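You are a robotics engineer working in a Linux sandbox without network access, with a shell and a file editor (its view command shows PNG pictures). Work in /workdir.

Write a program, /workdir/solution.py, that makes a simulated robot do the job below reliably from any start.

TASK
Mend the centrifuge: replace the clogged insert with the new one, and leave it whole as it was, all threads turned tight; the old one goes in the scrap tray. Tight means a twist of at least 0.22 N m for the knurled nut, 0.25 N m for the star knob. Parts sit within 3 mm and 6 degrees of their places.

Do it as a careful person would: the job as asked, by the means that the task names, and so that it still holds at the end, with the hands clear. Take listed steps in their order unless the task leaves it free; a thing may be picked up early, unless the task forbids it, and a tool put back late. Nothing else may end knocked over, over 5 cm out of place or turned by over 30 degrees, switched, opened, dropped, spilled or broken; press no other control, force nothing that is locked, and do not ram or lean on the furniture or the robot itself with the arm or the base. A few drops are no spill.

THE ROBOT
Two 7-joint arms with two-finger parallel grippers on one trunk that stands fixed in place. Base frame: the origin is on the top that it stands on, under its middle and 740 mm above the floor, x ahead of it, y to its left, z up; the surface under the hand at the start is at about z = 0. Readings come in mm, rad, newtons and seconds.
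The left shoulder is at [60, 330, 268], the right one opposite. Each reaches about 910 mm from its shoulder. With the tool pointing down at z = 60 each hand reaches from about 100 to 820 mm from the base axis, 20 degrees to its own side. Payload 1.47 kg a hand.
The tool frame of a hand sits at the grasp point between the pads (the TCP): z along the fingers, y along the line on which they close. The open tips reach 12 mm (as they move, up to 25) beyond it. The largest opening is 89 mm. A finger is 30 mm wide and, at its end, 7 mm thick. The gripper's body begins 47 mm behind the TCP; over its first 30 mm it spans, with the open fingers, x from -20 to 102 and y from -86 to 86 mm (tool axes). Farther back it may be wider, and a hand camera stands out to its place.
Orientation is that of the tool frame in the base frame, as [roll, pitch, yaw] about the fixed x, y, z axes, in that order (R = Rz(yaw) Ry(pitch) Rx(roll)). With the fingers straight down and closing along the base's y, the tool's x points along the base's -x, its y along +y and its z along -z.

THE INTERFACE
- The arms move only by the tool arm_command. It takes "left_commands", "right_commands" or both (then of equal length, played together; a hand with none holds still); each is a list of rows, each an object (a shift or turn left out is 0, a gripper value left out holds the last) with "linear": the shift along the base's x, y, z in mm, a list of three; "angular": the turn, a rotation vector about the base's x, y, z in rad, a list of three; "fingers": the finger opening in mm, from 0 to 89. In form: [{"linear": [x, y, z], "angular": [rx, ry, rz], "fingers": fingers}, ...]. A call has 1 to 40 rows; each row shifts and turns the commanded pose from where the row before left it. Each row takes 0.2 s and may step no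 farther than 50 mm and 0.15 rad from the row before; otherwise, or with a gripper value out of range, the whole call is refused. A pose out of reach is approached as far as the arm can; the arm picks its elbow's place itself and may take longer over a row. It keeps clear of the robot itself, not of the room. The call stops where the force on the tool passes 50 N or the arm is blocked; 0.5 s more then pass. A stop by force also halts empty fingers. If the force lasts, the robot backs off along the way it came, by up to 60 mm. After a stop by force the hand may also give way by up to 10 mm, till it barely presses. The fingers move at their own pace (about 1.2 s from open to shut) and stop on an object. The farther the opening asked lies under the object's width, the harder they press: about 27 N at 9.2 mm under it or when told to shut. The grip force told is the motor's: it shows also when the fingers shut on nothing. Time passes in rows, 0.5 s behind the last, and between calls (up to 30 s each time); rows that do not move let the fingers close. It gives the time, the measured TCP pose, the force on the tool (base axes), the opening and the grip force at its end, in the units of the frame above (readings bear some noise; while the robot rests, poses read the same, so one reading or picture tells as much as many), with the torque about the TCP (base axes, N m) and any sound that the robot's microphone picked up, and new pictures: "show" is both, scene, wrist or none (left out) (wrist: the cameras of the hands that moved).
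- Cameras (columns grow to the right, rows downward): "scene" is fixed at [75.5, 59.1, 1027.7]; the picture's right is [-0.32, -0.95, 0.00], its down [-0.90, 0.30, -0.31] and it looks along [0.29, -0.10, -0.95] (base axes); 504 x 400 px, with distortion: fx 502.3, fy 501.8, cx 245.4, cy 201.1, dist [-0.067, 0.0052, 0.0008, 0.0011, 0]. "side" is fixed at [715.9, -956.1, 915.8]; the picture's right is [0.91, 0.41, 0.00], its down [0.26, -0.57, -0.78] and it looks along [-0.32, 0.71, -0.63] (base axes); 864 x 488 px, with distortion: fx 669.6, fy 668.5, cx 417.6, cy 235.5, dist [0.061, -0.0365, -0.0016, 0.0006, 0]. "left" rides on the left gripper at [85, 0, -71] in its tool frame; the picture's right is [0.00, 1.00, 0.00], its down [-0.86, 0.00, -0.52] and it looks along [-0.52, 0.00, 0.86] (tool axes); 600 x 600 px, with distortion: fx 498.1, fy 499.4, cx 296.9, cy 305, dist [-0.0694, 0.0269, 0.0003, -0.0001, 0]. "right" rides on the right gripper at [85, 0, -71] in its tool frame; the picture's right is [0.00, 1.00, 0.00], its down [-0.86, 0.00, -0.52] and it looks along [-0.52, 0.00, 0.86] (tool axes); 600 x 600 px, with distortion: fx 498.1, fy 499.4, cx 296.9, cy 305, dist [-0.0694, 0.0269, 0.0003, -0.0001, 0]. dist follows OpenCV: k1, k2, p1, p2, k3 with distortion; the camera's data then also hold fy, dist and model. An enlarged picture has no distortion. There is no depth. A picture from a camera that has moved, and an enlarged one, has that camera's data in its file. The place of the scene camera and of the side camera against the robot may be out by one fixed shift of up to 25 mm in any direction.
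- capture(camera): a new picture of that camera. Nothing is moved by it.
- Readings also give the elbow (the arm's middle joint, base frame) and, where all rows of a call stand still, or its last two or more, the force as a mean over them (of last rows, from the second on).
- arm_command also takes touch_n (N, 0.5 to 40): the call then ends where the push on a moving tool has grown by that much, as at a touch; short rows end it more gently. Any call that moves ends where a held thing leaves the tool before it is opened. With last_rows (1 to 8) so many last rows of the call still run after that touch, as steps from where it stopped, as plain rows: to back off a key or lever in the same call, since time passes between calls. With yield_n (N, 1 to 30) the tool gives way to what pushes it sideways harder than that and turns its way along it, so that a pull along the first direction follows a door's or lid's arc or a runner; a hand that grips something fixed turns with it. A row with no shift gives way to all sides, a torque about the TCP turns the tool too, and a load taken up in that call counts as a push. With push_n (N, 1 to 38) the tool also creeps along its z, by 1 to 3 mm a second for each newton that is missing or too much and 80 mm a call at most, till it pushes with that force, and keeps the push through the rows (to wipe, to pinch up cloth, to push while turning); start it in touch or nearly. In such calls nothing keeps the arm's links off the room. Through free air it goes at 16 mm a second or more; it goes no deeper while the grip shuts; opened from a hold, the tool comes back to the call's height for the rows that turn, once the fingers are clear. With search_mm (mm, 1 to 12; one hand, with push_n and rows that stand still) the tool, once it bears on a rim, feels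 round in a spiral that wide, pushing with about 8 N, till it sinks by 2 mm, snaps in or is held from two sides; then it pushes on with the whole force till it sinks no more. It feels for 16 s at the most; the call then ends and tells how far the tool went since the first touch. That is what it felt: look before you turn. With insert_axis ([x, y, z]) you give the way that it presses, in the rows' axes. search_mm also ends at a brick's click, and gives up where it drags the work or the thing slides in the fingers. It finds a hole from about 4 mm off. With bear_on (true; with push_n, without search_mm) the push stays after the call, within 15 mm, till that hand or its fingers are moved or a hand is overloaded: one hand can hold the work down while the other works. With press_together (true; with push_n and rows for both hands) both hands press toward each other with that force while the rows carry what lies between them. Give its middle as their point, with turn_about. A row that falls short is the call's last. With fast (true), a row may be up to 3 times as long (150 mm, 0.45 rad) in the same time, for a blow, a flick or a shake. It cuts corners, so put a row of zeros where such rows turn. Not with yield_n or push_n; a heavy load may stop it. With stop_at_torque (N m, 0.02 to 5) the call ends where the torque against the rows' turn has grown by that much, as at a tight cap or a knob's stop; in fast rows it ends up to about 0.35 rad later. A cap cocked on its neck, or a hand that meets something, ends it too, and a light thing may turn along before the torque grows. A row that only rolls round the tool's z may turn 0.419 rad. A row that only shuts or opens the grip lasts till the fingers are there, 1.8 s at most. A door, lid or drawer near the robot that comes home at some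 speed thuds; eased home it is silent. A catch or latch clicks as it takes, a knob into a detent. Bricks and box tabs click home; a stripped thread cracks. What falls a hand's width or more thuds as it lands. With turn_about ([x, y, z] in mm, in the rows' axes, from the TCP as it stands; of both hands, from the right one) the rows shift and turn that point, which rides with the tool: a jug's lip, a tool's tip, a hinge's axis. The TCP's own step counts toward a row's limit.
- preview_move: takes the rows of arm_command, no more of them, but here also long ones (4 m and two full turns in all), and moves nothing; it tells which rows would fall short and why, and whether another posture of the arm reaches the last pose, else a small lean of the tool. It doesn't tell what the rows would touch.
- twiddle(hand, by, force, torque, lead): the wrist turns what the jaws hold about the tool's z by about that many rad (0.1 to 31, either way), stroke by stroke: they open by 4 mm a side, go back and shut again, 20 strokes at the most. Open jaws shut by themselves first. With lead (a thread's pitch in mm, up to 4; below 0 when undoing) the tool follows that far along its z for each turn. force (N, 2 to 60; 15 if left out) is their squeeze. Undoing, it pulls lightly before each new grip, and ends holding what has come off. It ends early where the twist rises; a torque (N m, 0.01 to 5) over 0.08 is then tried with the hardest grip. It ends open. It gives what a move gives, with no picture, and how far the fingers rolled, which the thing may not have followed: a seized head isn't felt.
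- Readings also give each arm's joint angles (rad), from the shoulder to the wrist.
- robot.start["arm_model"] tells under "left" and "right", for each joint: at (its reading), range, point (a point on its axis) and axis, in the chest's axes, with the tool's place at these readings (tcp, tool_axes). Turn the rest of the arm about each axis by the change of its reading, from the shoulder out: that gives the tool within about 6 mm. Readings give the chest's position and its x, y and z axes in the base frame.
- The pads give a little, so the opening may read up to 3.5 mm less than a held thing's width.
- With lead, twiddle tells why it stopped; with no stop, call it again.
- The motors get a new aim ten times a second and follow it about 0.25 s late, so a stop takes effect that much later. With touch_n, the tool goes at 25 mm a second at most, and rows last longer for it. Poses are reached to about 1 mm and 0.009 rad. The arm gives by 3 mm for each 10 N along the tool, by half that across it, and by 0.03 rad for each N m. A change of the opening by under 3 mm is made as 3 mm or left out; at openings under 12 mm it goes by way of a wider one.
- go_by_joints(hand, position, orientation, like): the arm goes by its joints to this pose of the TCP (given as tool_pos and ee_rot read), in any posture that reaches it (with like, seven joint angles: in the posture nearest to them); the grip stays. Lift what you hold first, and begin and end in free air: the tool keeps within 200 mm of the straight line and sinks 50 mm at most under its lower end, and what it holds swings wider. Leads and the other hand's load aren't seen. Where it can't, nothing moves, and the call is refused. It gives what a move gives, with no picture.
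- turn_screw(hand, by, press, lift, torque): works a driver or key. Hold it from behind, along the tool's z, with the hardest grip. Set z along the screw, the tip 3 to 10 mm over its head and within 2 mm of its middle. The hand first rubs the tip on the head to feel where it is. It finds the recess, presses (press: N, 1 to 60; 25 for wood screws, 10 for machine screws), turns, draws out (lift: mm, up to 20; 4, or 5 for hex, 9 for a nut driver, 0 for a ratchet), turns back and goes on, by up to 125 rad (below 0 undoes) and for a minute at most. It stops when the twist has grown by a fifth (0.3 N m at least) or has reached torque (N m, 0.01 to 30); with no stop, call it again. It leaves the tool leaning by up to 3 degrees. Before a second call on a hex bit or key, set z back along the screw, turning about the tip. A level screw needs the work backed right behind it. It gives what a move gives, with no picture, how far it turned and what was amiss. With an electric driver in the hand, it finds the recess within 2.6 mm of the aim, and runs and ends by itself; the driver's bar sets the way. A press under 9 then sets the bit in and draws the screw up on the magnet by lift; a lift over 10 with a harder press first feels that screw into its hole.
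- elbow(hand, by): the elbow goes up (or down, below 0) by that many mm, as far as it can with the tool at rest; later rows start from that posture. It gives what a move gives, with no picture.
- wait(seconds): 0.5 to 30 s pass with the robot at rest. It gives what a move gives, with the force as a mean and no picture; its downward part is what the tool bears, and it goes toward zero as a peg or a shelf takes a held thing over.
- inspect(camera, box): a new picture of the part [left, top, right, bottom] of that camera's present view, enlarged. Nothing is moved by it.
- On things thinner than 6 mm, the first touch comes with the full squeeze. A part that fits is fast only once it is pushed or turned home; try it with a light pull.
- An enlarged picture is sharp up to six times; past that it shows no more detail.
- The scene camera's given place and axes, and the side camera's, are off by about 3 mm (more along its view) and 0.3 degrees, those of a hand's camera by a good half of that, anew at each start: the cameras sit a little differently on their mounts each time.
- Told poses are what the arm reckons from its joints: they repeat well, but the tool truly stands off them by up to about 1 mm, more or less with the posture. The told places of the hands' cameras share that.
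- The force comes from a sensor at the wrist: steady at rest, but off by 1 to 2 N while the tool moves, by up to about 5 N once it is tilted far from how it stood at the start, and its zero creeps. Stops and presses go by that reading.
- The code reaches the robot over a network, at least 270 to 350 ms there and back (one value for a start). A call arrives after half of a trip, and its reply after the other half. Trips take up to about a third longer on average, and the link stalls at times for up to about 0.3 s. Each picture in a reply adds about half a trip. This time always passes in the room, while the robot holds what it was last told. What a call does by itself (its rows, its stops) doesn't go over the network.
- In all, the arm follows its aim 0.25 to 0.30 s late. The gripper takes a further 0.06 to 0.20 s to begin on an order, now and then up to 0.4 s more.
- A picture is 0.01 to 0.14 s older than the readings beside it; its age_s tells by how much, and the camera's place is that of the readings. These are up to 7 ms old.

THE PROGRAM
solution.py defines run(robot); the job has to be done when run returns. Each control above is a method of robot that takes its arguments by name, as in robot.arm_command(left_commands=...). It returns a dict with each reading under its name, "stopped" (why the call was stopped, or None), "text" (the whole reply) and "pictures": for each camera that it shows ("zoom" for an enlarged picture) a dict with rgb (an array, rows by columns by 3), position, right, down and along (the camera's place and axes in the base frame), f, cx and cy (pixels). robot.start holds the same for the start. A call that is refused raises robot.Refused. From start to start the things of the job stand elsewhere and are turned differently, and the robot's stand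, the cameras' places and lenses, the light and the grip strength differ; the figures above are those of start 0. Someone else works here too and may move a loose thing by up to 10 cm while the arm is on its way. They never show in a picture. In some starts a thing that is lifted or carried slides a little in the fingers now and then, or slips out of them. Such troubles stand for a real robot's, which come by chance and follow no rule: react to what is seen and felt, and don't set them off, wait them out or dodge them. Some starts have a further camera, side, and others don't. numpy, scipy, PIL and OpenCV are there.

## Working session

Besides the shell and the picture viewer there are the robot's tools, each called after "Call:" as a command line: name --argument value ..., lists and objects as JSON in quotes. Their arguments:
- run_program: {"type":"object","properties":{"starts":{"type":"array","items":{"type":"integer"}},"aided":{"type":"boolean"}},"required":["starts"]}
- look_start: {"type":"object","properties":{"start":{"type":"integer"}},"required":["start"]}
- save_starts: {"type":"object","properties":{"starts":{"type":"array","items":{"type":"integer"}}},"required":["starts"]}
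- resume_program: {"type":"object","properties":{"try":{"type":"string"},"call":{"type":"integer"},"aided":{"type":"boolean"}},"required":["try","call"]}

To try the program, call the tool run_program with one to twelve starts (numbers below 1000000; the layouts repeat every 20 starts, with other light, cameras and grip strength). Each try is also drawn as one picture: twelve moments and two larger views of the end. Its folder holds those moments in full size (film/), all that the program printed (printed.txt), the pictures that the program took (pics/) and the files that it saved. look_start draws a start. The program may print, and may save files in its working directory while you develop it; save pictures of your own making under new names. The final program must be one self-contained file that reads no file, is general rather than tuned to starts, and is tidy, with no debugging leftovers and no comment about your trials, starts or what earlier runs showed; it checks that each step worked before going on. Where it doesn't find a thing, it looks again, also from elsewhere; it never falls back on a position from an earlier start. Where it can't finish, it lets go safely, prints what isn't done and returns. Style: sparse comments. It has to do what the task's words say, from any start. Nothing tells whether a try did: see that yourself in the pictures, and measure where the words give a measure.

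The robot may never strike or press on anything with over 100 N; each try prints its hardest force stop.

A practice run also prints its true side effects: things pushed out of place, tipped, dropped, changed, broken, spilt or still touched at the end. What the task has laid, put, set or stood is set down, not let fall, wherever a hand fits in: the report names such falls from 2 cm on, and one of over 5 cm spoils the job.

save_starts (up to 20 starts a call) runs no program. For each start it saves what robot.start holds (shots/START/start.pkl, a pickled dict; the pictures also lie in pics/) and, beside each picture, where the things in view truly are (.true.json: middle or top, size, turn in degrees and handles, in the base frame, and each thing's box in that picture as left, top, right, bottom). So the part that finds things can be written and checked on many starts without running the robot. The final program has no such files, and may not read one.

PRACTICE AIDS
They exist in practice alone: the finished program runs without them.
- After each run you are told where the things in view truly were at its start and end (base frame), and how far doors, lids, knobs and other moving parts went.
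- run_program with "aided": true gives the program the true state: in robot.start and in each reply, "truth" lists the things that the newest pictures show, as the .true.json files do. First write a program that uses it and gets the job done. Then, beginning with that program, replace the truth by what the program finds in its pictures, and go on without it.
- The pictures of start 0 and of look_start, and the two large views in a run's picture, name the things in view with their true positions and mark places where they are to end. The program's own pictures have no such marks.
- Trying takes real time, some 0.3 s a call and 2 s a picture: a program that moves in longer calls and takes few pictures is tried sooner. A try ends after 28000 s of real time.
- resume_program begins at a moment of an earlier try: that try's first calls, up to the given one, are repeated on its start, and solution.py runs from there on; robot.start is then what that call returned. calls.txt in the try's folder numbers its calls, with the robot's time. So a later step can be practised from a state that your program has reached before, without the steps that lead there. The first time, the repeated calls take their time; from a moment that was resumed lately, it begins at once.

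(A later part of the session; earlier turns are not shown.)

```bash
cd /workdir/runs; for s in 0 2 3 7; do echo "=== $s"; grep "DROP [a-z].*P(\|TELL found\|DONE\|FAILED\|PRINT\|Error\|TELL put" 030_start$s/log.txt | cut -c1-170; done
```

```text
=== 0
191 #86 PRINT the star knob slipped out of the fingers; looking again
208 #96 TELL found star knob est [370.0, -50.0, 189.0] l0 s0.79 true ([370.0, -50.0, 189.0], 0)
243 #114 DROP star knob P([361.48, -42.12, 204.59] y-153 l0 s0.00) [-7.4, 7.3, 0.0]
243 #114 PRINT DROP; looking again
333 #158 TELL found star knob est [29.0, 182.0, 13.0] l175 s0.76 true ([29.0, 182.0, 11.0], 180)
343 #162 PRINT there is no way to the star knob; looking again
363 #175 TELL found star knob est [29.0, 182.0, 13.0] l175 s0.72 true ([29.0, 182.0, 11.0], 180)
372 #179 PRINT there is no way to the star knob; looking again
398 #195 TELL found star knob est [29.0, 182.0, 13.0] l175 s0.73 true ([29.0, 182.0, 11.0], 180)
410 #200 PRINT there is no way to the star knob; looking again
431 #213 TELL found star knob est [29.0, 182.0, 13.0] l175 s0.74 true ([29.0, 182.0, 11.0], 180)
442 #218 PRINT there is no way to the star knob; looking again
463 #231 TELL found star knob est [29.0, 182.0, 13.0] l175 s0.75 true ([29.0, 182.0, 11.0], 180)
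473 #235 PRINT there is no way to the star knob; looking again
493 #248 TELL found star knob est [29.0, 182.0, 13.0] l175 s0.70 true ([29.0, 182.0, 11.0], 180)
503 #252 PRINT there is no way to the star knob; looking again
523 #265 TELL found star knob est [29.0, 182.0, 13.0] l175 s0.73 true ([29.0, 182.0, 11.0], 180)
533 #269 PRINT there is no way to the star knob; looking again
554 #282 TELL found star knob est [29.0, 182.0, 13.0] l175 s0.74 true ([29.0, 182.0, 11.0], 180)
564 #286 PRINT there is no way to the star knob; looking again
584 #299 TELL found star knob est [29.0, 182.0, 13.0] l175 s0.71 true ([29.0, 182.0, 11.0], 180)
593 #303 PRINT there is no way to the star knob; looking again
614 #316 TELL found star knob est [29.0, 182.0, 13.0] l175 s0.74 true ([29.0, 182.0, 11.0], 180)
626 #321 PRINT there is no way to the star knob; looking again
647 #335 TELL found star knob est [29.0, 182.0, 13.0] l175 s0.74 true ([29.0, 182.0, 11.0], 180)
658 #340 PRINT there is no way to the star knob; looking again
678 #353 TELL found star knob est [29.0, 182.0, 13.0] l175 s0.76 true ([29.0, 182.0, 11.0], 180)
688 #357 PRINT there is no way to the star knob; looking again
688 #357 FAILED star knob there is no way to the star knob
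708 #368 DROP outer cover P([384.88, -42.54, 206.1] y-30 l0 s0.00) [14.9, 7.0, 0.0]
708 #368 PRINT DROP; looking again
722 #378 TELL found outer cover est [385.0, -41.0, 126.0] l19 s0.89 true ([385.0, -41.0, 126.0], 19)
767 #398 PRINT something is under the outer cover; looking again
781 #406 PRINT the outer cover has swung in the fingers; looking again
793 #413 PRINT the outer cover is not where it was; looking again
814 #427 TELL found outer cover est [496.0, -376.0, 70.0] l0 s0.93 true ([495.0, -375.0, 71.0], 0)
821 #431 DONE outer cover
849 #446 TELL put thrust collar est [200.0, -75.0, 6.0] l0 s0.90 true ([200.0, -75.0, 6.0], 0)
849 #446 DONE thrust collar
954 #491 PRINT the knurled nut slipped out of the fingers; looking again
1085 #566 TELL found knurled nut est [370.0, -50.0, 129.0] l0 s0.56 true None
1178 #606 TELL put knurled nut est [200.0, 75.0, 6.0] l0 s0.83 true ([200.0, 75.0, 7.0], 0)
1178 #606 DONE knurled nut
1198 #617 DROP rotor cover P([365.83, -52.35, 204.5] y-30 l0 s0.00) [-3.8, -3.4, 0.0]
1198 #617 PRINT DROP; looking again
1212 #627 TELL found rotor cover est [370.0, -50.0, 80.0] l0 s0.66 true ([370.0, -50.0, 80.0], 0)
1255 #648 TELL put rotor cover est [500.0, -224.0, 42.0] l0 s0.83 true ([500.0, -224.0, 42.0], 0)
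1255 #648 DONE rotor cover
1277 #660 DROP separator cone P([387.14, -55.45, 204.7] y-30 l0 s0.00) [17.2, -6.8, 0.0]
1277 #660 PRINT DROP; looking again
1312 #682 TELL found separator cone est [464.0, -20.0, 12.0] l179 s0.97 true ([464.0, -21.0, 11.0], 180)
1372 #703 TELL put separator cone est [349.0, -480.0, 19.0] l125 s0.65 true ([349.0, -480.0, 18.0], 127)
1408 #718 TELL put separator cone est [352.0, -473.0, 11.0] l0 s0.89 true ([352.0, -474.0, 11.0], 0)
1408 #718 DONE separator cone
1440 #732 DROP clogged insert P([358.01, -30.89, 205.8] y-30 l0 s0.00) [-12.0, 17.8, 0.0]
1440 #732 PRINT DROP; looking again
1490 #759 TELL found clogged insert est [430.0, 313.0, 27.0] l0 s0.91 true ([447.0, 255.0, 32.0], 90)
1524 #779 TELL found new insert est [447.0, 255.0, 32.0] l90 s0.60 true ([431.0, 312.0, 27.0], 0)
1524 #779 PRINT there is no way to the clogged insert; looking again
1549 #793 TELL found clogged insert est [430.0, 313.0, 27.0] l0 s0.96 true ([447.0, 255.0, 32.0], 90)
1558 #797 PRINT there is no way to the clogged insert; looking again
1578 #810 TELL found clogged insert est [431.0, 313.0, 27.0] l0 s0.96 true ([447.0, 255.0, 32.0], 90)
1586 #814 PRINT there is no way to the clogged insert; looking again
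1606 #827 TELL found clogged insert est [430.0, 313.0, 27.0] l0 s0.96 true ([447.0, 255.0, 32.0], 90)
1613 #831 PRINT there is no way to the clogged insert; looking again
1633 #844 TELL found clogged insert est [430.0, 313.0, 27.0] l0 s0.95 true ([447.0, 255.0, 32.0], 90)
1640 #848 PRINT there is no way to the clogged insert; looking again
1662 #862 TELL found clogged insert est [430.0, 313.0, 27.0] l0 s0.95 true ([447.0, 255.0, 32.0], 90)
1670 #866 PRINT there is no way to the clogged insert; looking again
1689 #879 TELL found clogged insert est [430.0, 313.0, 27.0] l0 s0.95 true ([447.0, 255.0, 32.0], 90)
1697 #883 PRINT there is no way to the clogged insert; looking again
1718 #896 TELL found clogged insert est [430.0, 313.0, 27.0] l0 s0.96 true ([447.0, 255.0, 32.0], 90)
1727 #900 PRINT there is no way to the clogged insert; looking again
1748 #913 TELL found clogged insert est [430.0, 313.0, 27.0] l0 s0.96 true ([447.0, 255.0, 32.0], 90)
1756 #917 PRINT there is no way to the clogged insert; looking again
1776 #930 TELL found clogged insert est [430.0, 313.0, 27.0] l0 s0.96 true ([447.0, 255.0, 32.0], 90)
1784 #934 PRINT there is no way to the clogged insert; looking again
1804 #947 TELL found clogged insert est [430.0, 313.0, 27.0] l0 s0.96 true ([447.0, 255.0, 32.0], 90)
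1812 #951 PRINT there is no way to the clogged insert; looking again
1833 #964 TELL found clogged insert est [430.0, 313.0, 27.0] l0 s0.96 true ([447.0, 255.0, 32.0], 90)
1840 #968 PRINT there is no way to the clogged insert; looking again
    try: self.persist(step, part); log("DONE", part.name)
    if _S["t"] > _S.get("cap_t", 2200): raise TimeoutError("debug cap")
TimeoutError: debug cap
1856 #975 PRINT rt, self.hand.load]), part.shape
    if _S["t"] > _S.get("cap_t", 2200): raise TimeoutError("debug cap")
TimeoutError: debug cap
1856 #975 PRINT t 1855.8
=== 2
195 #81 TELL put star knob est [451.0, -124.0, 11.0] l0 s0.75 true ([450.0, -124.0, 11.0], 0)
195 #81 DONE star knob
218 #95 DROP outer cover P([321.02, 89.15, 205.9] y-30 l0 s0.00) [-0.4, -10.8, 0.0]
218 #95 PRINT DROP; looking again
232 #105 TELL found outer cover est [320.0, 84.0, 127.0] l19 s0.90 true ([319.0, 83.0, 126.0], 19)
285 #127 TELL put outer cover est [403.0, -350.0, 70.0] l0 s0.87 true ([402.0, -350.0, 71.0], 0)
285 #127 DONE outer cover
306 #139 DROP thrust collar P([316.56, 84.32, 205.9] y-30 l0 s0.00) [-5.1, -15.7, 0.0]
306 #139 PRINT DROP; looking again
339 #162 TELL found thrust collar est [253.0, -189.0, 8.0] l6 s0.89 true ([251.0, -190.0, 6.0], 180)
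355 #170 PRINT the thrust collar is not where it was; looking again
377 #184 TELL found thrust collar est [253.0, -188.0, 8.0] l7 s0.90 true ([251.0, -190.0, 6.0], 180)
393 #192 PRINT the thrust collar is not where it was; looking again
417 #207 TELL found thrust collar est [252.0, -188.0, 8.0] l10 s0.90 true ([251.0, -190.0, 6.0], 180)
434 #216 PRINT the thrust collar is not where it was; looking again
458 #232 TELL found thrust collar est [253.0, -189.0, 6.0] l0 s0.90 true ([251.0, -190.0, 6.0], 180)
465 #236 DONE thrust collar
583 #284 TELL put knurled nut est [475.0, 76.0, 6.0] l0 s0.76 true ([474.0, 76.0, 7.0], 0)
583 #284 DONE knurled nut
603 #295 DROP rotor cover P([331.82, 110.15, 204.6] y-30 l0 s0.00) [9.6, 9.5, 0.0]
603 #295 PRINT DROP; looking again
617 #305 TELL found rotor cover est [321.0, 100.0, 80.0] l0 s0.67 true ([320.0, 100.0, 80.0], 0)
658 #325 TELL put rotor cover est [326.0, -249.0, 42.0] l0 s0.81 true ([324.0, -249.0, 42.0], 0)
658 #325 DONE rotor cover
682 #338 DROP separator cone P([308.44, 101.3, 204.6] y-30 l0 s0.00) [-11.6, 0.8, 0.0]
682 #338 PRINT DROP; looking again
718 #361 TELL found separator cone est [226.0, 51.0, 12.0] l179 s0.98 true ([225.0, 50.0, 11.0], 180)
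759 #381 PRINT the separator cone is not where it was; looking again
779 #395 TELL found separator cone est [480.0, -53.0, 12.0] l179 s0.95 true ([478.0, -54.0, 11.0], 180)
798 #403 PRINT the separator cone is not where it was; looking again
822 #417 TELL found separator cone est [530.0, -46.0, 11.0] l178 s0.96 true ([528.0, -47.0, 11.0], 180)
880 #438 PRINT the separator cone is not where it was; looking again
902 #452 TELL found separator cone est [499.0, -46.0, 12.0] l179 s0.96 true ([497.0, -47.0, 11.0], 180)
947 #472 PRINT the separator cone is not where it was; looking again
968 #487 TELL found separator cone est [502.0, -49.0, 12.0] l179 s0.95 true ([500.0, -50.0, 11.0], 180)
1005 #506 PRINT the separator cone is not where it was; looking again
1034 #522 TELL found separator cone est [478.0, -24.0, 12.0] l179 s0.94 true ([476.0, -25.0, 11.0], 180)
1095 #543 PRINT the separator cone is not where it was; looking again
1118 #557 TELL found separator cone est [475.0, -21.0, 12.0] l179 s0.96 true ([472.0, -22.0, 11.0], 180)
1151 #576 PRINT the separator cone is not where it was; looking again
1172 #590 TELL found separator cone est [549.0, -44.0, 13.0] l179 s0.96 true ([547.0, -45.0, 11.0], 180)
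1213 #608 PRINT the separator cone is not where it was; looking again
1234 #622 TELL found separator cone est [537.0, -53.0, 12.0] l179 s0.96 true ([535.0, -55.0, 11.0], 180)
1277 #642 PRINT the separator cone is not where it was; looking again
1299 #656 TELL found separator cone est [526.0, -57.0, 12.0] l178 s0.97 true ([524.0, -59.0, 11.0], 180)
1336 #676 PRINT the separator cone is not where it was; looking again
1358 #690 TELL found separator cone est [523.0, -40.0, 12.0] l178 s0.96 true ([521.0, -42.0, 11.0], 180)
1418 #711 PRINT the separator cone is not where it was; looking again
1441 #725 TELL found separator cone est [520.0, -43.0, 12.0] l178 s0.97 true ([517.0, -44.0, 11.0], 180)
1477 #744 PRINT the separator cone is not where it was; looking again
1498 #758 TELL found separator cone est [496.0, -50.0, 12.0] l179 s0.97 true ([494.0, -52.0, 11.0], 180)
1538 #777 PRINT the separator cone is not where it was; looking again
1538 #777 FAILED separator cone the separator cone is not where it was
1564 #789 DROP clogged insert P([326.2, 113.78, 204.7] y-30 l0 s0.00) [6.0, 13.2, 0.0]
1564 #789 PRINT DROP; looking again
1752 #885 TELL found clogged insert est [500.0, -44.0, 27.0] l0 s0.48 true None
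1797 #906 TELL put star knob est [476.0, -224.0, 11.0] l0 s0.68 true ([474.0, -223.0, 11.0], 0)
1835 #922 TELL put knurled nut est [177.0, 51.0, 6.0] l0 s0.80 true ([176.0, 51.0, 7.0], 0)
1835 #922 PRINT there is no way to the clogged insert; looking again
    try: self.persist(step, part); log("DONE", part.name)
    if _S["t"] > _S.get("cap_t", 2200): raise TimeoutError("debug cap")
TimeoutError: debug cap
1854 #930 PRINT nd.load])
    if _S["t"] > _S.get("cap_t", 2200): raise TimeoutError("debug cap")
TimeoutError: debug cap
1854 #930 PRINT t 1854.0
=== 3
201 #87 TELL put star knob est [499.0, -100.0, 11.0] l0 s0.76 true ([500.0, -100.0, 11.0], 0)
201 #87 DONE star knob
224 #100 DROP outer cover P([226.06, 89.42, 204.9] y-30 l0 s0.00) [6.0, -11.9, 0.0]
224 #100 PRINT DROP; looking again
237 #110 TELL found outer cover est [228.0, 85.0, 126.0] l20 s0.93 true ([228.0, 85.0, 126.0], 20)
282 #129 PRINT the outer cover has swung in the fingers; looking again
298 #137 TELL put outer cover est [220.0, 281.0, 70.0] l0 s0.80 true ([220.0, 281.0, 71.0], 0)
298 #137 DONE outer cover
318 #148 DROP thrust collar P([224.75, 87.86, 205.2] y-30 l0 s0.00) [4.9, -12.7, 0.0]
318 #148 PRINT DROP; looking again
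351 #171 TELL found thrust collar est [311.0, -115.0, 6.0] l0 s0.90 true ([311.0, -116.0, 6.0], 180)
357 #175 DONE thrust collar
488 #226 TELL put knurled nut est [373.0, -24.0, 6.0] l0 s0.73 true ([374.0, -24.0, 7.0], 0)
488 #226 DONE knurled nut
512 #237 DROP rotor cover P([236.77, 113.61, 205.0] y-30 l0 s0.00) [16.8, 13.3, 0.0]
512 #237 PRINT DROP; looking again
526 #247 TELL found rotor cover est [223.0, 109.0, 148.0] l37 s0.59 true ([225.0, 108.0, 149.0], 31)
579 #273 TELL put rotor cover est [458.0, -204.0, 42.0] l0 s0.81 true ([458.0, -203.0, 42.0], 0)
579 #273 DONE rotor cover
606 #286 DROP separator cone P([230.26, 101.41, 204.89] y-30 l0 s0.00) [11.2, 2.6, 0.0]
606 #286 PRINT DROP; looking again
644 #309 TELL found separator cone est [339.0, 199.0, 14.0] l163 s0.82 true ([376.0, 227.0, 17.0], 144)
682 #330 TELL put outer cover est [200.0, 250.0, 70.0] l0 s0.82 true ([200.0, 249.0, 71.0], 0)
707 #345 TELL put outer cover est [199.0, 250.0, 70.0] l0 s0.83 true ([199.0, 250.0, 71.0], 0)
735 #363 TELL put outer cover est [199.0, 250.0, 70.0] l0 s0.83 true ([199.0, 250.0, 71.0], 0)
761 #379 TELL put outer cover est [200.0, 250.0, 70.0] l0 s0.81 true ([200.0, 250.0, 71.0], 0)
761 #379 PRINT the separator cone does not stand; looking again
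782 #393 TELL found separator cone est [340.0, 198.0, 18.0] l161 s0.82 true ([376.0, 227.0, 17.0], 144)
821 #414 TELL put outer cover est [199.0, 250.0, 70.0] l0 s0.82 true ([199.0, 250.0, 71.0], 0)
851 #433 TELL put outer cover est [199.0, 250.0, 70.0] l0 s0.82 true ([200.0, 250.0, 71.0], 0)
875 #448 TELL put outer cover est [200.0, 250.0, 70.0] l0 s0.83 true ([200.0, 250.0, 71.0], 0)
901 #464 TELL put outer cover est [201.0, 250.0, 70.0] l0 s0.83 true ([201.0, 250.0, 71.0], 0)
901 #464 PRINT the separator cone does not stand; looking again
922 #478 TELL found separator cone est [340.0, 201.0, 13.0] l165 s0.84 true ([376.0, 227.0, 17.0], 144)
970 #502 TELL put outer cover est [575.0, -150.0, 70.0] l0 s0.80 true ([575.0, -149.0, 71.0], 0)
970 #502 PRINT there is no way to the separator cone; looking again
994 #516 TELL found separator cone est [340.0, 201.0, 13.0] l172 s0.79 true ([376.0, 227.0, 17.0], 144)
1001 #520 PRINT there is no way to the separator cone; looking again
1023 #533 TELL found separator cone est [340.0, 200.0, 13.0] l169 s0.80 true ([376.0, 227.0, 17.0], 144)
1030 #537 PRINT there is no way to the separator cone; looking again
1051 #550 TELL found separator cone est [340.0, 200.0, 16.0] l165 s0.82 true ([376.0, 227.0, 17.0], 144)
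1058 #554 PRINT there is no way to the separator cone; looking again
1079 #567 TELL found separator cone est [339.0, 198.0, 20.0] l155 s0.81 true ([376.0, 227.0, 17.0], 144)
1085 #571 PRINT there is no way to the separator cone; looking again
1107 #585 TELL found separator cone est [340.0, 200.0, 19.0] l164 s0.80 true ([376.0, 227.0, 17.0], 144)
1114 #589 PRINT there is no way to the separator cone; looking again
1134 #602 TELL found separator cone est [339.0, 199.0, 14.0] l166 s0.85 true ([376.0, 227.0, 17.0], 144)
1141 #606 PRINT there is no way to the separator cone; looking again
1164 #619 TELL found separator cone est [340.0, 200.0, 20.0] l166 s0.78 true ([376.0, 227.0, 17.0], 144)
1171 #623 PRINT there is no way to the separator cone; looking again
1192 #636 TELL found separator cone est [340.0, 200.0, 20.0] l166 s0.76 true ([376.0, 227.0, 17.0], 144)
1199 #640 PRINT there is no way to the separator cone; looking again
1220 #653 TELL found separator cone est [340.0, 200.0, 18.0] l163 s0.81 true ([376.0, 227.0, 17.0], 144)
1226 #657 PRINT there is no way to the separator cone; looking again
1248 #670 TELL found separator cone est [339.0, 198.0, 21.0] l160 s0.76 true ([376.0, 227.0, 17.0], 144)
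1254 #674 PRINT there is no way to the separator cone; looking again
1254 #674 FAILED separator cone there is no way to the separator cone
1285 #686 DROP clogged insert P([204.6, 85.01, 206.3] y-30 l0 s0.00) [-14.6, -14.8, 0.0]
1285 #686 PRINT DROP; looking again
1325 #710 TELL found clogged insert est [84.0, -46.0, 27.0] l0 s0.87 true ([85.0, -46.0, 27.0], 0)
1334 #715 PRINT there is no way to the clogged insert; looking again
1354 #730 TELL found clogged insert est [84.0, -46.0, 27.0] l0 s0.88 true ([85.0, -46.0, 27.0], 0)
1363 #734 PRINT there is no way to the clogged insert; looking again
1381 #747 TELL found clogged insert est [82.0, -46.0, 27.0] l0 s0.80 true ([85.0, -46.0, 27.0], 0)
1389 #751 PRINT there is no way to the clogged insert; looking again
1407 #764 TELL found clogged insert est [79.0, -44.0, 27.0] l0 s0.66 true ([85.0, -46.0, 27.0], 0)
1414 #768 PRINT there is no way to the clogged insert; looking again
1434 #781 TELL found clogged insert est [84.0, -45.0, 27.0] l0 s0.77 true ([85.0, -46.0, 27.0], 0)
1442 #785 PRINT there is no way to the clogged insert; looking again
1460 #798 TELL found clogged insert est [84.0, -44.0, 27.0] l0 s0.77 true ([85.0, -46.0, 27.0], 0)
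1468 #802 PRINT there is no way to the clogged insert; looking again
1488 #815 TELL found clogged insert est [85.0, -44.0, 27.0] l0 s0.87 true ([85.0, -46.0, 27.0], 0)
1496 #819 PRINT there is no way to the clogged insert; looking again
1514 #832 TELL found clogged insert est [85.0, -44.0, 27.0] l0 s0.87 true ([85.0, -46.0, 27.0], 0)
1522 #836 PRINT there is no way to the clogged insert; looking again
1540 #849 TELL found clogged insert est [85.0, -44.0, 27.0] l0 s0.85 true ([85.0, -46.0, 27.0], 0)
1548 #853 PRINT there is no way to the clogged insert; looking again
1567 #866 TELL found clogged insert est [85.0, -44.0, 27.0] l0 s0.85 true ([85.0, -46.0, 27.0], 0)
1575 #870 PRINT there is no way to the clogged insert; looking again
1596 #883 TELL found clogged insert est [86.0, -45.0, 27.0] l0 s0.86 true ([85.0, -46.0, 27.0], 0)
1604 #887 PRINT there is no way to the clogged insert; looking again
1624 #900 TELL found clogged insert est [87.0, -45.0, 27.0] l0 s0.85 true ([85.0, -46.0, 27.0], 0)
1632 #904 PRINT there is no way to the clogged insert; looking again
1651 #917 TELL found clogged insert est [85.0, -45.0, 27.0] l0 s0.88 true ([85.0, -46.0, 27.0], 0)
1659 #921 PRINT there is no way to the clogged insert; looking again
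1659 #921 FAILED clogged insert there is no way to the clogged insert
1659 #921 PRINT The centrifuge is mended.
1659 #921 PRINT t 1658.7
=== 7
201 #86 TELL put star knob est [324.0, -225.0, 11.0] l0 s0.68 true ([325.0, -226.0, 11.0], 0)
201 #86 DONE star knob
227 #100 DROP outer cover P([338.73, -41.59, 204.6] y-30 l0 s0.00) [19.2, 8.6, 0.0]
227 #100 PRINT DROP; looking again
240 #110 TELL found outer cover est [317.0, -33.0, 126.0] l19 s0.93 true ([317.0, -33.0, 126.0], 19)
286 #131 PRINT something is under the outer cover; looking again
306 #141 PRINT the outer cover has swung in the fingers; looking again
324 #151 TELL put outer cover est [175.0, -37.0, 70.0] l0 s0.89 true ([175.0, -37.0, 71.0], 0)
324 #151 DONE outer cover
342 #162 DROP thrust collar P([323.43, -27.86, 205.6] y-30 l0 s0.00) [3.9, 22.2, 0.0]
342 #162 PRINT DROP; looking again
382 #188 TELL found thrust collar est [358.0, 336.0, 10.0] l15 s0.96 true ([359.0, 335.0, 6.0], 0)
439 #211 TELL put thrust collar est [424.0, -277.0, 6.0] l0 s0.92 true ([424.0, -277.0, 6.0], 0)
439 #211 DONE thrust collar
563 #261 TELL put knurled nut est [524.0, -226.0, 6.0] l0 s0.72 true ([524.0, -225.0, 7.0], 0)
563 #261 DONE knurled nut
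585 #273 DROP rotor cover P([327.99, -69.9, 205.6] y-30 l0 s0.00) [8.1, -19.9, 0.0]
585 #273 PRINT DROP; looking again
599 #283 TELL found rotor cover est [319.0, -49.0, 153.0] l23 s0.88 true ([318.0, -49.0, 153.0], 23)
647 #306 TELL put rotor cover est [426.0, -400.0, 42.0] l0 s0.84 true ([426.0, -399.0, 42.0], 0)
647 #306 DONE rotor cover
671 #318 DROP separator cone P([305.77, -58.36, 204.1] y-30 l0 s0.00) [-13.7, -8.8, 0.0]
671 #318 PRINT DROP; looking again
705 #340 TELL found separator cone est [15.0, -110.0, 11.0] l0 s0.89 true ([15.0, -110.0, 11.0], 0)
714 #345 PRINT there is no way to the separator cone; looking again
738 #360 TELL found separator cone est [15.0, -110.0, 11.0] l0 s0.87 true ([15.0, -110.0, 11.0], 0)
748 #365 FAILED separator cone the right arm cannot be put aside
748 #365 PRINT there is no way to the spindle for the clogged insert; looking again
752 #366 PRINT no view of the spindle can be reached; looking again
753 #367 PRINT no view of the spindle can be reached; looking again
754 #368 PRINT no view of the spindle can be reached; looking again
756 #369 PRINT no view of the spindle can be reached; looking again
757 #370 PRINT no view of the spindle can be reached; looking again
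758 #371 PRINT no view of the spindle can be reached; looking again
759 #372 PRINT no view of the spindle can be reached; looking again
760 #373 PRINT no view of the spindle can be reached; looking again
761 #374 PRINT no view of the spindle can be reached; looking again
762 #375 PRINT no view of the spindle can be reached; looking again
764 #376 PRINT no view of the spindle can be reached; looking again
765 #377 PRINT no view of the spindle can be reached; looking again
766 #378 PRINT no view of the spindle can be reached; looking again
766 #378 FAILED clogged insert no view of the spindle can be reached
766 #378 PRINT The centrifuge is mended.
766 #378 PRINT t 766.0
```

```bash
cd /workdir/runs; for s in 1 4 5 6 8 9 10 11; do echo "=== $s"; grep "DROP [a-z].*P(\|TELL found\|FAILED\|PRINT\|Error" 030_start$s/log.txt | grep -v "PRINT DROP\|PRINT t " | cut -c1-150; done
```

```text
=== 1
189 #80 DROP star knob P([352.9, 43.04, 204.59] y-149 l0 s0.00) [-16.9, -6.7, 0.0]
235 #104 TELL found star knob est [113.0, -14.0, 11.0] l180 s0.73 true ([114.0, -14.0, 11.0], 180)
348 #154 DROP outer cover P([370.91, 23.88, 204.6] y-30 l0 s0.00) [1.8, -25.4, 0.0]
363 #165 TELL found outer cover est [365.0, 34.0, 127.0] l19 s0.92 true ([365.0, 34.0, 126.0], 19)
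604 #267 DROP rotor cover P([368.91, 33.06, 205.0] y-30 l0 s0.00) [-0.8, -16.2, 0.0]
618 #277 TELL found rotor cover est [369.0, 50.0, 79.0] l0 s0.69 true ([370.0, 50.0, 80.0], 0)
693 #311 DROP separator cone P([377.75, 44.78, 204.3] y-30 l0 s0.00) [8.9, -5.2, 0.0]
729 #333 TELL found separator cone est [572.0, 1.0, 11.0] l0 s0.85 true ([572.0, 1.0, 11.0], 0)
752 #349 TELL found outer cover est [658.0, -117.0, 70.0] l0 s0.89 true ([657.0, -117.0, 71.0], 0)
783 #361 DROP clogged insert P([365.9, 31.46, 205.62] y-30 l0 s0.00) [-2.7, -19.5, 0.0]
822 #383 TELL found clogged insert est [291.0, -148.0, 27.0] l0 s0.86 true ([291.0, -148.0, 27.0], 0)
865 #407 PRINT The centrifuge is mended.
=== 4
184 #85 DROP star knob P([362.03, 149.75, 204.99] y31 l0 s0.00) [-7.7, -2.5, 0.0]
226 #108 TELL found star knob est [220.0, 90.0, 11.0] l179 s0.86 true ([219.0, 88.0, 11.0], 180)
314 #152 PRINT the outer cover slipped out of the fingers; looking again
329 #162 TELL found outer cover est [371.0, 151.0, 98.0] l0 s0.86 true ([370.0, 150.0, 99.0], 0)
358 #177 DROP outer cover P([385.19, 136.09, 206.16] y-0 l0 s0.00) [14.9, -14.4, 0.0]
371 #187 TELL found outer cover est [382.0, 139.0, 126.0] l19 s0.91 true ([381.0, 138.0, 126.0], 19)
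591 #284 DROP rotor cover P([361.72, 149.54, 204.3] y-30 l0 s0.00) [-8.7, -1.5, 0.0]
604 #294 TELL found rotor cover est [371.0, 151.0, 153.0] l25 s0.87 true ([371.0, 150.0, 153.0], 25)
672 #328 DROP separator cone P([362.53, 147.92, 205.1] y-30 l0 s0.00) [-6.3, -3.7, 0.0]
688 #339 TELL found separator cone est [370.0, 151.0, 95.0] l0 s0.69 true ([370.0, 150.0, 96.0], 0)
768 #372 DROP clogged insert P([355.53, 154.43, 204.6] y-30 l0 s0.00) [-14.9, 2.6, 0.0]
810 #397 TELL found clogged insert est [162.0, 281.0, 27.0] l0 s0.88 true ([161.0, 278.0, 27.0], 0)
919 #445 PRINT The centrifuge is mended.
=== 5
212 #94 DROP outer cover P([385.77, 52.04, 204.3] y-30 l0 s0.00) [15.3, 1.4, 0.0]
225 #104 TELL found outer cover est [388.0, 51.0, 126.0] l19 s0.94 true ([387.0, 51.0, 126.0], 19)
404 #187 DROP knurled nut P([393.32, 42.09, 204.5] y-149 l0 s0.00) [21.9, -7.6, 0.0]
441 #210 TELL found knurled nut est [691.0, -39.0, 10.0] l13 s0.80 true ([689.0, -40.0, 7.0], 180)
504 #243 DROP rotor cover P([377.77, 59.34, 205.4] y-30 l0 s0.00) [6.6, 8.9, 0.0]
517 #253 TELL found rotor cover est [371.0, 42.0, 149.0] l31 s0.79 true ([370.0, 41.0, 149.0], 31)
592 #288 DROP separator cone P([360.73, 48.65, 205.1] y-30 l0 s0.00) [-9.7, -2.6, 0.0]
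636 #316 TELL found separator cone est [101.0, 64.0, 13.0] l178 s0.91 true ([101.0, 63.0, 11.0], 180)
748 #366 DROP clogged insert P([365.12, 45.95, 205.28] y-30 l0 s0.00) [-4.3, -4.9, 0.0]
762 #376 TELL found clogged insert est [371.0, 51.0, 65.0] l0 s0.74 true ([370.0, 50.0, 67.0], 0)
826 #401 PRINT The centrifuge is mended.
=== 6
213 #95 DROP outer cover P([328.15, 109.71, 205.1] y-30 l0 s0.00) [7.5, 10.2, 0.0]
226 #105 TELL found outer cover est [330.0, 113.0, 126.0] l19 s0.92 true ([330.0, 113.0, 126.0], 19)
271 #126 PRINT the outer cover is not where it was; looking again
290 #140 TELL found outer cover est [543.0, -143.0, 70.0] l0 s0.94 true ([541.0, -144.0, 71.0], 0)
437 #204 DROP knurled nut P([309.87, 119.25, 205.39] y-148 l0 s0.00) [-10.8, 18.8, 0.0]
567 #284 TELL found knurled nut est [163.0, 297.0, 18.0] l33 s0.59 true None
591 #301 TELL found new insert est [167.0, 298.0, 27.0] l0 s0.99 true ([167.0, 297.0, 27.0], 0)
591 #301 PRINT there is no way to the knurled nut; looking again
744 #389 TELL found knurled nut est [320.0, 99.0, 126.0] l0 s0.53 true None
767 #400 PRINT the knurled nut is not where it was; looking again
923 #497 TELL found knurled nut est [321.0, 100.0, 126.0] l0 s0.52 true None
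944 #506 PRINT the knurled nut is not where it was; looking again
1075 #586 FAILED knurled nut the knurled nut is lost
1075 #586 PRINT The centrifuge is mended.
=== 8
235 #104 DROP outer cover P([380.93, -120.19, 205.5] y-30 l0 s0.00) [10.2, -20.6, 0.0]
249 #114 TELL found outer cover est [380.0, -114.0, 126.0] l20 s0.92 true ([379.0, -114.0, 126.0], 19)
285 #130 PRINT the outer cover has swung in the fingers; looking again
325 #151 DROP thrust collar P([362.93, -91.99, 205.2] y-30 l0 s0.00) [-8.1, 8.1, 0.0]
360 #175 TELL found thrust collar est [248.0, -10.0, 6.0] l0 s0.98 true ([247.0, -10.0, 6.0], 180)
514 #242 DROP rotor cover P([353.23, -82.19, 204.9] y-30 l0 s0.00) [-17.7, 18.0, 0.0]
528 #252 TELL found rotor cover est [371.0, -99.0, 153.0] l24 s0.84 true ([370.0, -99.0, 153.0], 24)
607 #288 DROP separator cone P([356.46, -98.87, 204.3] y-30 l0 s0.00) [-15.0, 2.0, 0.0]
643 #310 TELL found separator cone est [144.0, -60.0, 11.0] l0 s0.90 true ([143.0, -61.0, 11.0], 0)
678 #325 DROP clogged insert P([356.65, -111.16, 204.8] y-30 l0 s0.00) [-14.1, -11.7, 0.0]
717 #347 TELL found clogged insert est [257.0, -316.0, 27.0] l0 s0.86 true ([256.0, -315.0, 27.0], 0)
772 #375 PRINT The centrifuge is mended.
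=== 9
225 #102 DROP outer cover P([378.16, 9.73, 205.1] y-30 l0 s0.00) [8.1, 9.2, 0.0]
239 #112 TELL found outer cover est [386.0, 9.0, 126.0] l20 s0.91 true ([385.0, 9.0, 126.0], 20)
271 #127 PRINT the outer cover has swung in the fingers; looking again
310 #148 DROP thrust collar P([358.01, 10.89, 205.7] y-30 l0 s0.00) [-12.0, 10.6, 0.0]
442 #229 FAILED thrust collar the thrust collar is lost
442 #229 PRINT The centrifuge is mended.
=== 10
185 #83 DROP star knob P([364.12, 164.69, 204.49] y31 l1 s0.00) [-5.1, 13.2, 0.0]
341 #148 FAILED star knob the star knob is lost
341 #148 PRINT The centrifuge is mended.
=== 11
233 #106 DROP outer cover P([364.35, -91.76, 205.3] y-30 l0 s0.00) [-6.2, 8.5, 0.0]
246 #116 TELL found outer cover est [368.0, -83.0, 126.0] l19 s0.91 true ([367.0, -83.0, 126.0], 19)
296 #137 PRINT something is under the outer cover; looking again
312 #146 PRINT the outer cover has swung in the fingers; looking again
319 #150 PRINT the outer cover has swung in the fingers; looking again
474 #221 DROP knurled nut P([353.5, -85.02, 204.6] y-149 l1 s0.00) [-16.1, 15.2, 0.0]
491 #231 TELL found knurled nut est [372.0, -100.0, 127.0] l0 s0.58 true None
510 #241 PRINT the knurled nut is not where it was; looking again
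525 #251 TELL found knurled nut est [372.0, -100.0, 126.0] l0 s0.58 true None
543 #260 PRINT the knurled nut is not where it was; looking again
558 #270 TELL found knurled nut est [372.0, -100.0, 127.0] l0 s0.58 true None
580 #281 PRINT the fingers missed the knurled nut; looking again
596 #291 TELL found knurled nut est [372.0, -100.0, 126.0] l0 s0.58 true None
614 #300 PRINT the knurled nut is not where it was; looking again
745 #373 TELL found knurled nut est [372.0, -100.0, 127.0] l0 s0.57 true None
761 #381 PRINT the knurled nut is not where it was; looking again
775 #391 TELL found knurled nut est [373.0, -100.0, 127.0] l0 s0.57 true None
791 #399 PRINT the knurled nut is not where it was; looking again
806 #409 TELL found knurled nut est [373.0, -100.0, 127.0] l0 s0.57 true None
824 #418 PRINT the knurled nut is not where it was; looking again
838 #428 TELL found knurled nut est [372.0, -100.0, 126.0] l0 s0.58 true None
861 #439 PRINT the fingers missed the knurled nut; looking again
877 #449 TELL found knurled nut est [373.0, -100.0, 126.0] l0 s0.58 true None
894 #458 PRINT the knurled nut is not where it was; looking again
909 #468 TELL found knurled nut est [372.0, -100.0, 127.0] l0 s0.58 true None
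933 #480 PRINT the fingers missed the knurled nut; looking again
949 #490 TELL found knurled nut est [373.0, -100.0, 126.0] l0 s0.57 true None
968 #500 PRINT the knurled nut is not where it was; looking again
982 #510 TELL found knurled nut est [373.0, -100.0, 126.0] l0 s0.58 true None
1007 #522 PRINT the fingers missed the knurled nut; looking again
1023 #532 TELL found knurled nut est [373.0, -100.0, 126.0] l0 s0.57 true None
1047 #544 PRINT the fingers missed the knurled nut; looking again
1047 #544 FAILED knurled nut the fingers missed the knurled nut
1047 #544 PRINT The centrifuge is mended.
```

```bash
cd /workdir/runs; awk '$1>=718 && $1<=885' 030_start2/log.txt | grep -v "! \|< travel\|elbow\|fallen" | cut -c1-200 | head -120
```

```text
718 #360   r send<rest<overlook 3 [260.7, -4.9, 241.6] q7 -8 F [-0.1, -1.3, 0.8] Tz 0.05 w 88.8 0.0  
718 #361 < examine separator cone [224.6, 50.2, 11.0] = P([226.16, 51.49, 22.92] y-180 l179 s0.98)
718 #361 TELL found separator cone est [226.0, 51.0, 12.0] l179 s0.98 true ([225.0, 50.0, 11.0], 180)
724 #363   r send<follow<_follow2 12 [212.0, 18.9, 420.0] q7 -8 F [0.0, -1.6, 0.6] Tz 0.05 w 88.8 0.1  
726 #364   r send<rest<overlook 3 [212.0, 18.9, 419.9] q7 -8 F [-0.1, -1.6, 0.7] Tz 0.04 w 88.8 0.0  
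726 #365 < find_tray = P([167.26, -111.58, 0.0] y86 l0 s0.98)
726 #365 > park separator cone
726 #365 > set_free separator cone G(30 12.4 t45)
726 #365 > shift separator cone G(30 12.4 t45)
726 #365 > pick_up right separator cone G(60 -18.0 t-45) 8
732 #367   r send<follow<_follow2 17 [223.5, 48.7, 91.8] q7 -15 F [-0.5, -1.5, 1.2] Tz 0.06 w 88.8 0.1  
734 #368   r send<feel<pick_up 2 [223.1, 48.7, 68.2] q7 -14 F [-0.4, -1.3, 1.1] Tz 0.04 w 88.8 0.1  
734 #369    sight CONE P([226.24, 50.92, 23.24] y-180 l179 s0.98) d [0.08, -0.57, 0.32]
734 #369       truth separator cone err [1.3, 0.7, 1.2]
736 #370   r send<settle<pick_up 2 [224.3, 47.7, 68.1] q7 -14 F [-0.5, -1.4, 1.0] Tz 0.04 w 88.8 0.0  
738 #371   r send<feel<pick_up 2 [223.9, 47.7, 28.3] q7 -14 F [0.0, -1.1, 1.2] Tz 0.06 w 88.8 0.0  
740 #372   r send<fingers<close_on 1 [223.7, 48.0, 29.4] q7 -14 F [-0.5, -1.4, 1.3] Tz 0.02 w 59.2 26.1  
742 #373   r send<follow<_follow2 6 [223.7, 47.8, 71.0] q7 -14 F [-0.3, -1.7, 0.6] Tz 0.06 w 59.2 25.5  
742 #374    sight_load CONE P([226.86, 51.0, 64.48] y-180 l179 s0.90) d [0.62, 0.29, -0.36]
742 #374       truth separator cone err [1.0, 0.7, 0.5]
742 #374 < pick_up = True
742 #374 > stand right G(30 12.4 t45)
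742 #374 > set_down right
750 #376   r send<follow<_follow2 24 [475.8, -24.7, 62.1] q7 -73 F [-1.1, -0.4, -0.1] Tz 0.05 w 59.2 25.4  
752 #378    sight_load CONE P([476.27, -27.63, 55.61] y-148 l125 s0.79) d [-0.01, -0.23, 0.75]
752 #378       truth separator cone err [1.5, 0.5, 0.3]
757 #379   r send<feel<set_down 12 [475.7, -24.5, 32.3] q7 -51 F [-0.4, -1.0, 0.1] Tz 0.03 w 59.2 25.5 stopped in row 10 (right hand): the force on the tool changed by as much as was asked; the 
759 #380   r send<fingers<release 1 [475.7, -24.4, 32.2] q7 -51 F [-0.5, -1.0, 0.3] Tz 0.03 w 88.0 0.1  
759 #381    sight CONE P([498.7, -47.27, 25.54] y-146 l127 s0.24) d [22.24, -19.94, -0.07]
759 #381       truth separator cone err [22.2, -1.9, 7.9]
759 #381 PRINT the separator cone is not where it was; looking again
759 #381 > recover separator cone
760 #382   r send<fingers<back_off 1 [475.7, -24.4, 32.2] q7 -51 F [-0.4, -0.9, 0.2] Tz 0.03 w 88.0 0.0  
762 #383   r send<feel<back_off 2 [475.1, -24.4, 57.7] q7 -51 F [-1.0, -0.8, 0.3] Tz 0.04 w 88.0 0.0  
762 #383 > search separator cone
766 #385   r send<follow<_follow2 12 [447.2, -48.8, 419.7] q7 -1 F [-0.8, -0.8, 0.9] Tz 0.01 w 88.0 0.0  
768 #386   r send<rest<overlook 3 [447.3, -48.7, 419.4] q7 -1 F [-0.8, -0.8, 0.9] Tz 0.01 w 88.0 0.0  
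773 #389   r send<follow<_follow2 12 [420.4, -24.9, 241.7] q7 -2 F [-0.2, -1.2, 1.3] Tz 0.06 w 88.0 0.1  
774 #390   r send<rest<overlook 3 [420.5, -25.0, 241.9] q7 -2 F [-0.2, -1.3, 1.3] Tz 0.06 w 88.0 0.1  
777 #393   r send<follow<_follow2 6 [481.9, -118.8, 241.7] q7 -0 F [-0.5, -0.9, 0.9] Tz 0.03 w 88.0 0.0  
779 #394   r send<rest<overlook 3 [481.9, -118.6, 241.8] q7 -0 F [-0.4, -0.9, 0.9] Tz 0.03 w 88.0 0.1  
779 #395 < examine separator cone [481.0, -52.0, 11.0] = P([480.22, -52.9, 22.81] y180 l179 s0.95)
779 #395 TELL found separator cone est [480.0, -53.0, 12.0] l179 s0.95 true ([478.0, -54.0, 11.0], 180)
785 #397   r send<follow<_follow2 12 [450.0, -72.3, 420.8] q7 -1 F [-0.1, -1.2, 1.2] Tz 0.06 w 88.0 0.1  
786 #398   r send<rest<overlook 3 [450.0, -72.3, 420.6] q7 -1 F [-0.2, -1.1, 1.2] Tz 0.05 w 88.0 0.0  
786 #399 < find_tray = P([168.75, -112.55, 0.0] y-4 l0 s0.65)
786 #399 > park separator cone
786 #399 > set_free separator cone G(30 12.4 t45)
786 #399 > shift separator cone G(30 12.4 t45)
786 #399 > pick_up right separator cone G(60 -18.0 t45) 8
793 #401   r send<follow<_follow2 24 [481.0, -57.6, 172.0] q7 63 F [-0.3, -1.9, 0.2] Tz -0.05 w 88.0 0.1  
798 #402   r send<feel<pick_up 6 [481.1, -57.2, 67.8] q7 48 F [-0.5, -1.7, 0.6] Tz -0.07 w 88.0 0.1  
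798 #403    sight CONE P([486.87, -54.83, 22.38] y180 l179 s0.13) d [6.65, -1.93, -0.43]
798 #403       truth separator cone err [-41.0, -7.7, 0.4]
798 #403 PRINT the separator cone is not where it was; looking again
798 #403 > recover separator cone
800 #404   r send<fingers<back_off 1 [480.8, -57.0, 67.9] q7 48 F [-0.4, -1.7, 0.7] Tz -0.07 w 88.0 0.0  
802 #405   r send<feel<back_off 2 [480.9, -57.1, 92.2] q7 51 F [0.0, -1.8, 0.7] Tz -0.02 w 88.0 0.1  
802 #405 > search separator cone
808 #407   r send<follow<_follow2 26 [450.7, -73.5, 420.8] q7 -1 F [-0.8, -1.0, 1.4] Tz 0.02 w 88.0 0.0  
810 #408   r send<rest<overlook 3 [450.7, -73.4, 420.7] q7 -1 F [-0.8, -1.1, 1.3] Tz 0.03 w 88.0 0.1  
816 #411   r send<follow<_follow2 14 [471.0, -15.2, 242.0] q7 -1 F [-0.8, -1.1, 1.0] Tz 0.04 w 88.0 0.1  
817 #412   r send<rest<overlook 3 [470.9, -15.2, 241.9] q7 -1 F [-0.9, -1.1, 0.9] Tz 0.03 w 88.0 0.0  
820 #415   r send<follow<_follow2 6 [529.7, -111.7, 241.8] q7 -1 F [-0.4, -0.9, 1.1] Tz 0.06 w 88.0 0.0  
822 #416   r send<rest<overlook 3 [529.6, -111.5, 241.8] q7 -1 F [-0.4, -0.9, 1.2] Tz 0.05 w 88.0 0.1  
822 #417 < examine separator cone [531.1, -44.9, 11.0] = P([530.07, -45.64, 22.49] y180 l178 s0.96)
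822 #417 TELL found separator cone est [530.0, -46.0, 11.0] l178 s0.96 true ([528.0, -47.0, 11.0], 180)
828 #419   r send<follow<_follow2 12 [498.6, -63.9, 420.5] q7 -1 F [-1.0, -0.9, 1.2] Tz 0.02 w 88.0 0.0  
829 #420   r send<rest<overlook 3 [498.7, -64.0, 420.1] q7 -1 F [-1.1, -1.0, 1.2] Tz 0.02 w 88.0 0.0  
829 #421 < find_tray = None
829 #421 > park separator cone
829 #421 > set_free separator cone G(30 12.4 t45)
829 #421 > shift separator cone G(30 12.4 t45)
829 #421 > pick_up right separator cone G(60 -18.0 t45) 8
837 #423   r send<follow<_follow2 28 [527.2, -46.0, 69.0] q7 -43 F [-1.4, -1.2, 1.4] Tz 0.11 w 88.0 0.0  
838 #424   r send<feel<pick_up 1 [527.1, -46.0, 68.9] q7 -43 F [-1.4, -1.1, 1.5] Tz 0.11 w 88.0 0.1  
838 #425    sight CONE P([529.57, -46.0, 22.95] y180 l180 s0.86) d [-0.5, -0.36, 0.46]
838 #425       truth separator cone err [1.6, 1.0, 0.9]
840 #426   r send<settle<pick_up 2 [524.6, -46.1, 68.7] q7 -43 F [-0.9, -0.6, 1.6] Tz 0.05 w 88.0 0.1  
843 #427   r send<feel<pick_up 2 [525.2, -46.2, 28.5] q7 -32 F [-0.7, -0.4, 1.4] Tz 0.02 w 88.0 0.0  
845 #428   r send<fingers<close_on 1 [524.9, -45.9, 28.5] q7 -32 F [-0.9, -0.4, 1.5] Tz 0.03 w 59.2 24.8  
847 #429   r send<follow<_follow2 6 [524.8, -46.1, 69.9] q7 -43 F [-1.1, -0.6, 0.7] Tz 0.04 w 59.2 25.6  
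847 #430    sight_load CONE P([529.6, -45.26, 64.35] y180 l180 s0.86) d [0.12, 0.95, 0.0]
847 #430       truth separator cone err [1.6, 0.7, 0.4]
847 #430 < pick_up = True
847 #430 > stand right G(30 12.4 t45)
847 #430 > set_down right
865 #431   r send<feel<unwind 20 [525.3, -46.1, 451.0] q7 -122 F [-0.7, -0.6, 0.9] Tz 0.04 w 59.2 25.7  
868 #432   JOINTS None [ 33. -10.  -1.  91.  -0.  99.   0.]
874 #434   r send<follow<_follow2 24 [474.0, -24.1, 62.7] q7 103 F [-1.0, -0.4, 0.0] Tz 0.06 w 59.2 24.9  
874 #435    sight_load CONE P([475.83, -26.37, 56.05] y-56 l125 s0.93) d [1.32, -0.39, 0.47]
874 #435       truth separator cone err [0.2, 0.4, -0.2]
879 #436   r send<feel<set_down 12 [473.6, -24.1, 31.5] q7 103 F [-0.5, -0.7, 0.3] Tz 0.04 w 59.2 25.4 stopped in row 10 (right hand): the force on the tool changed by as much as was asked; the 
880 #437   r send<fingers<release 1 [473.7, -24.1, 31.7] q7 103 F [-0.5, -0.6, 0.5] Tz 0.05 w 88.4 0.0  
880 #438    sight CONE P([486.96, -39.88, 25.26] y-56 l125 s0.18) d [11.53, -13.52, 0.41]
880 #438       truth separator cone err [-4.6, -0.0, 7.9]
880 #438 PRINT the separator cone is not where it was; looking again
880 #438 > recover separator cone
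882 #439   r send<fingers<back_off 1 [473.7, -24.1, 31.7] q7 103 F [-0.5, -0.7, 0.5] Tz 0.04 w 88.4 0.1  
884 #440   r send<feel<back_off 2 [473.3, -24.1, 56.9] q7 103 F [-0.9, -0.5, 0.3] Tz 0.04 w 88.4 0.1  
884 #440 > search separator cone
```

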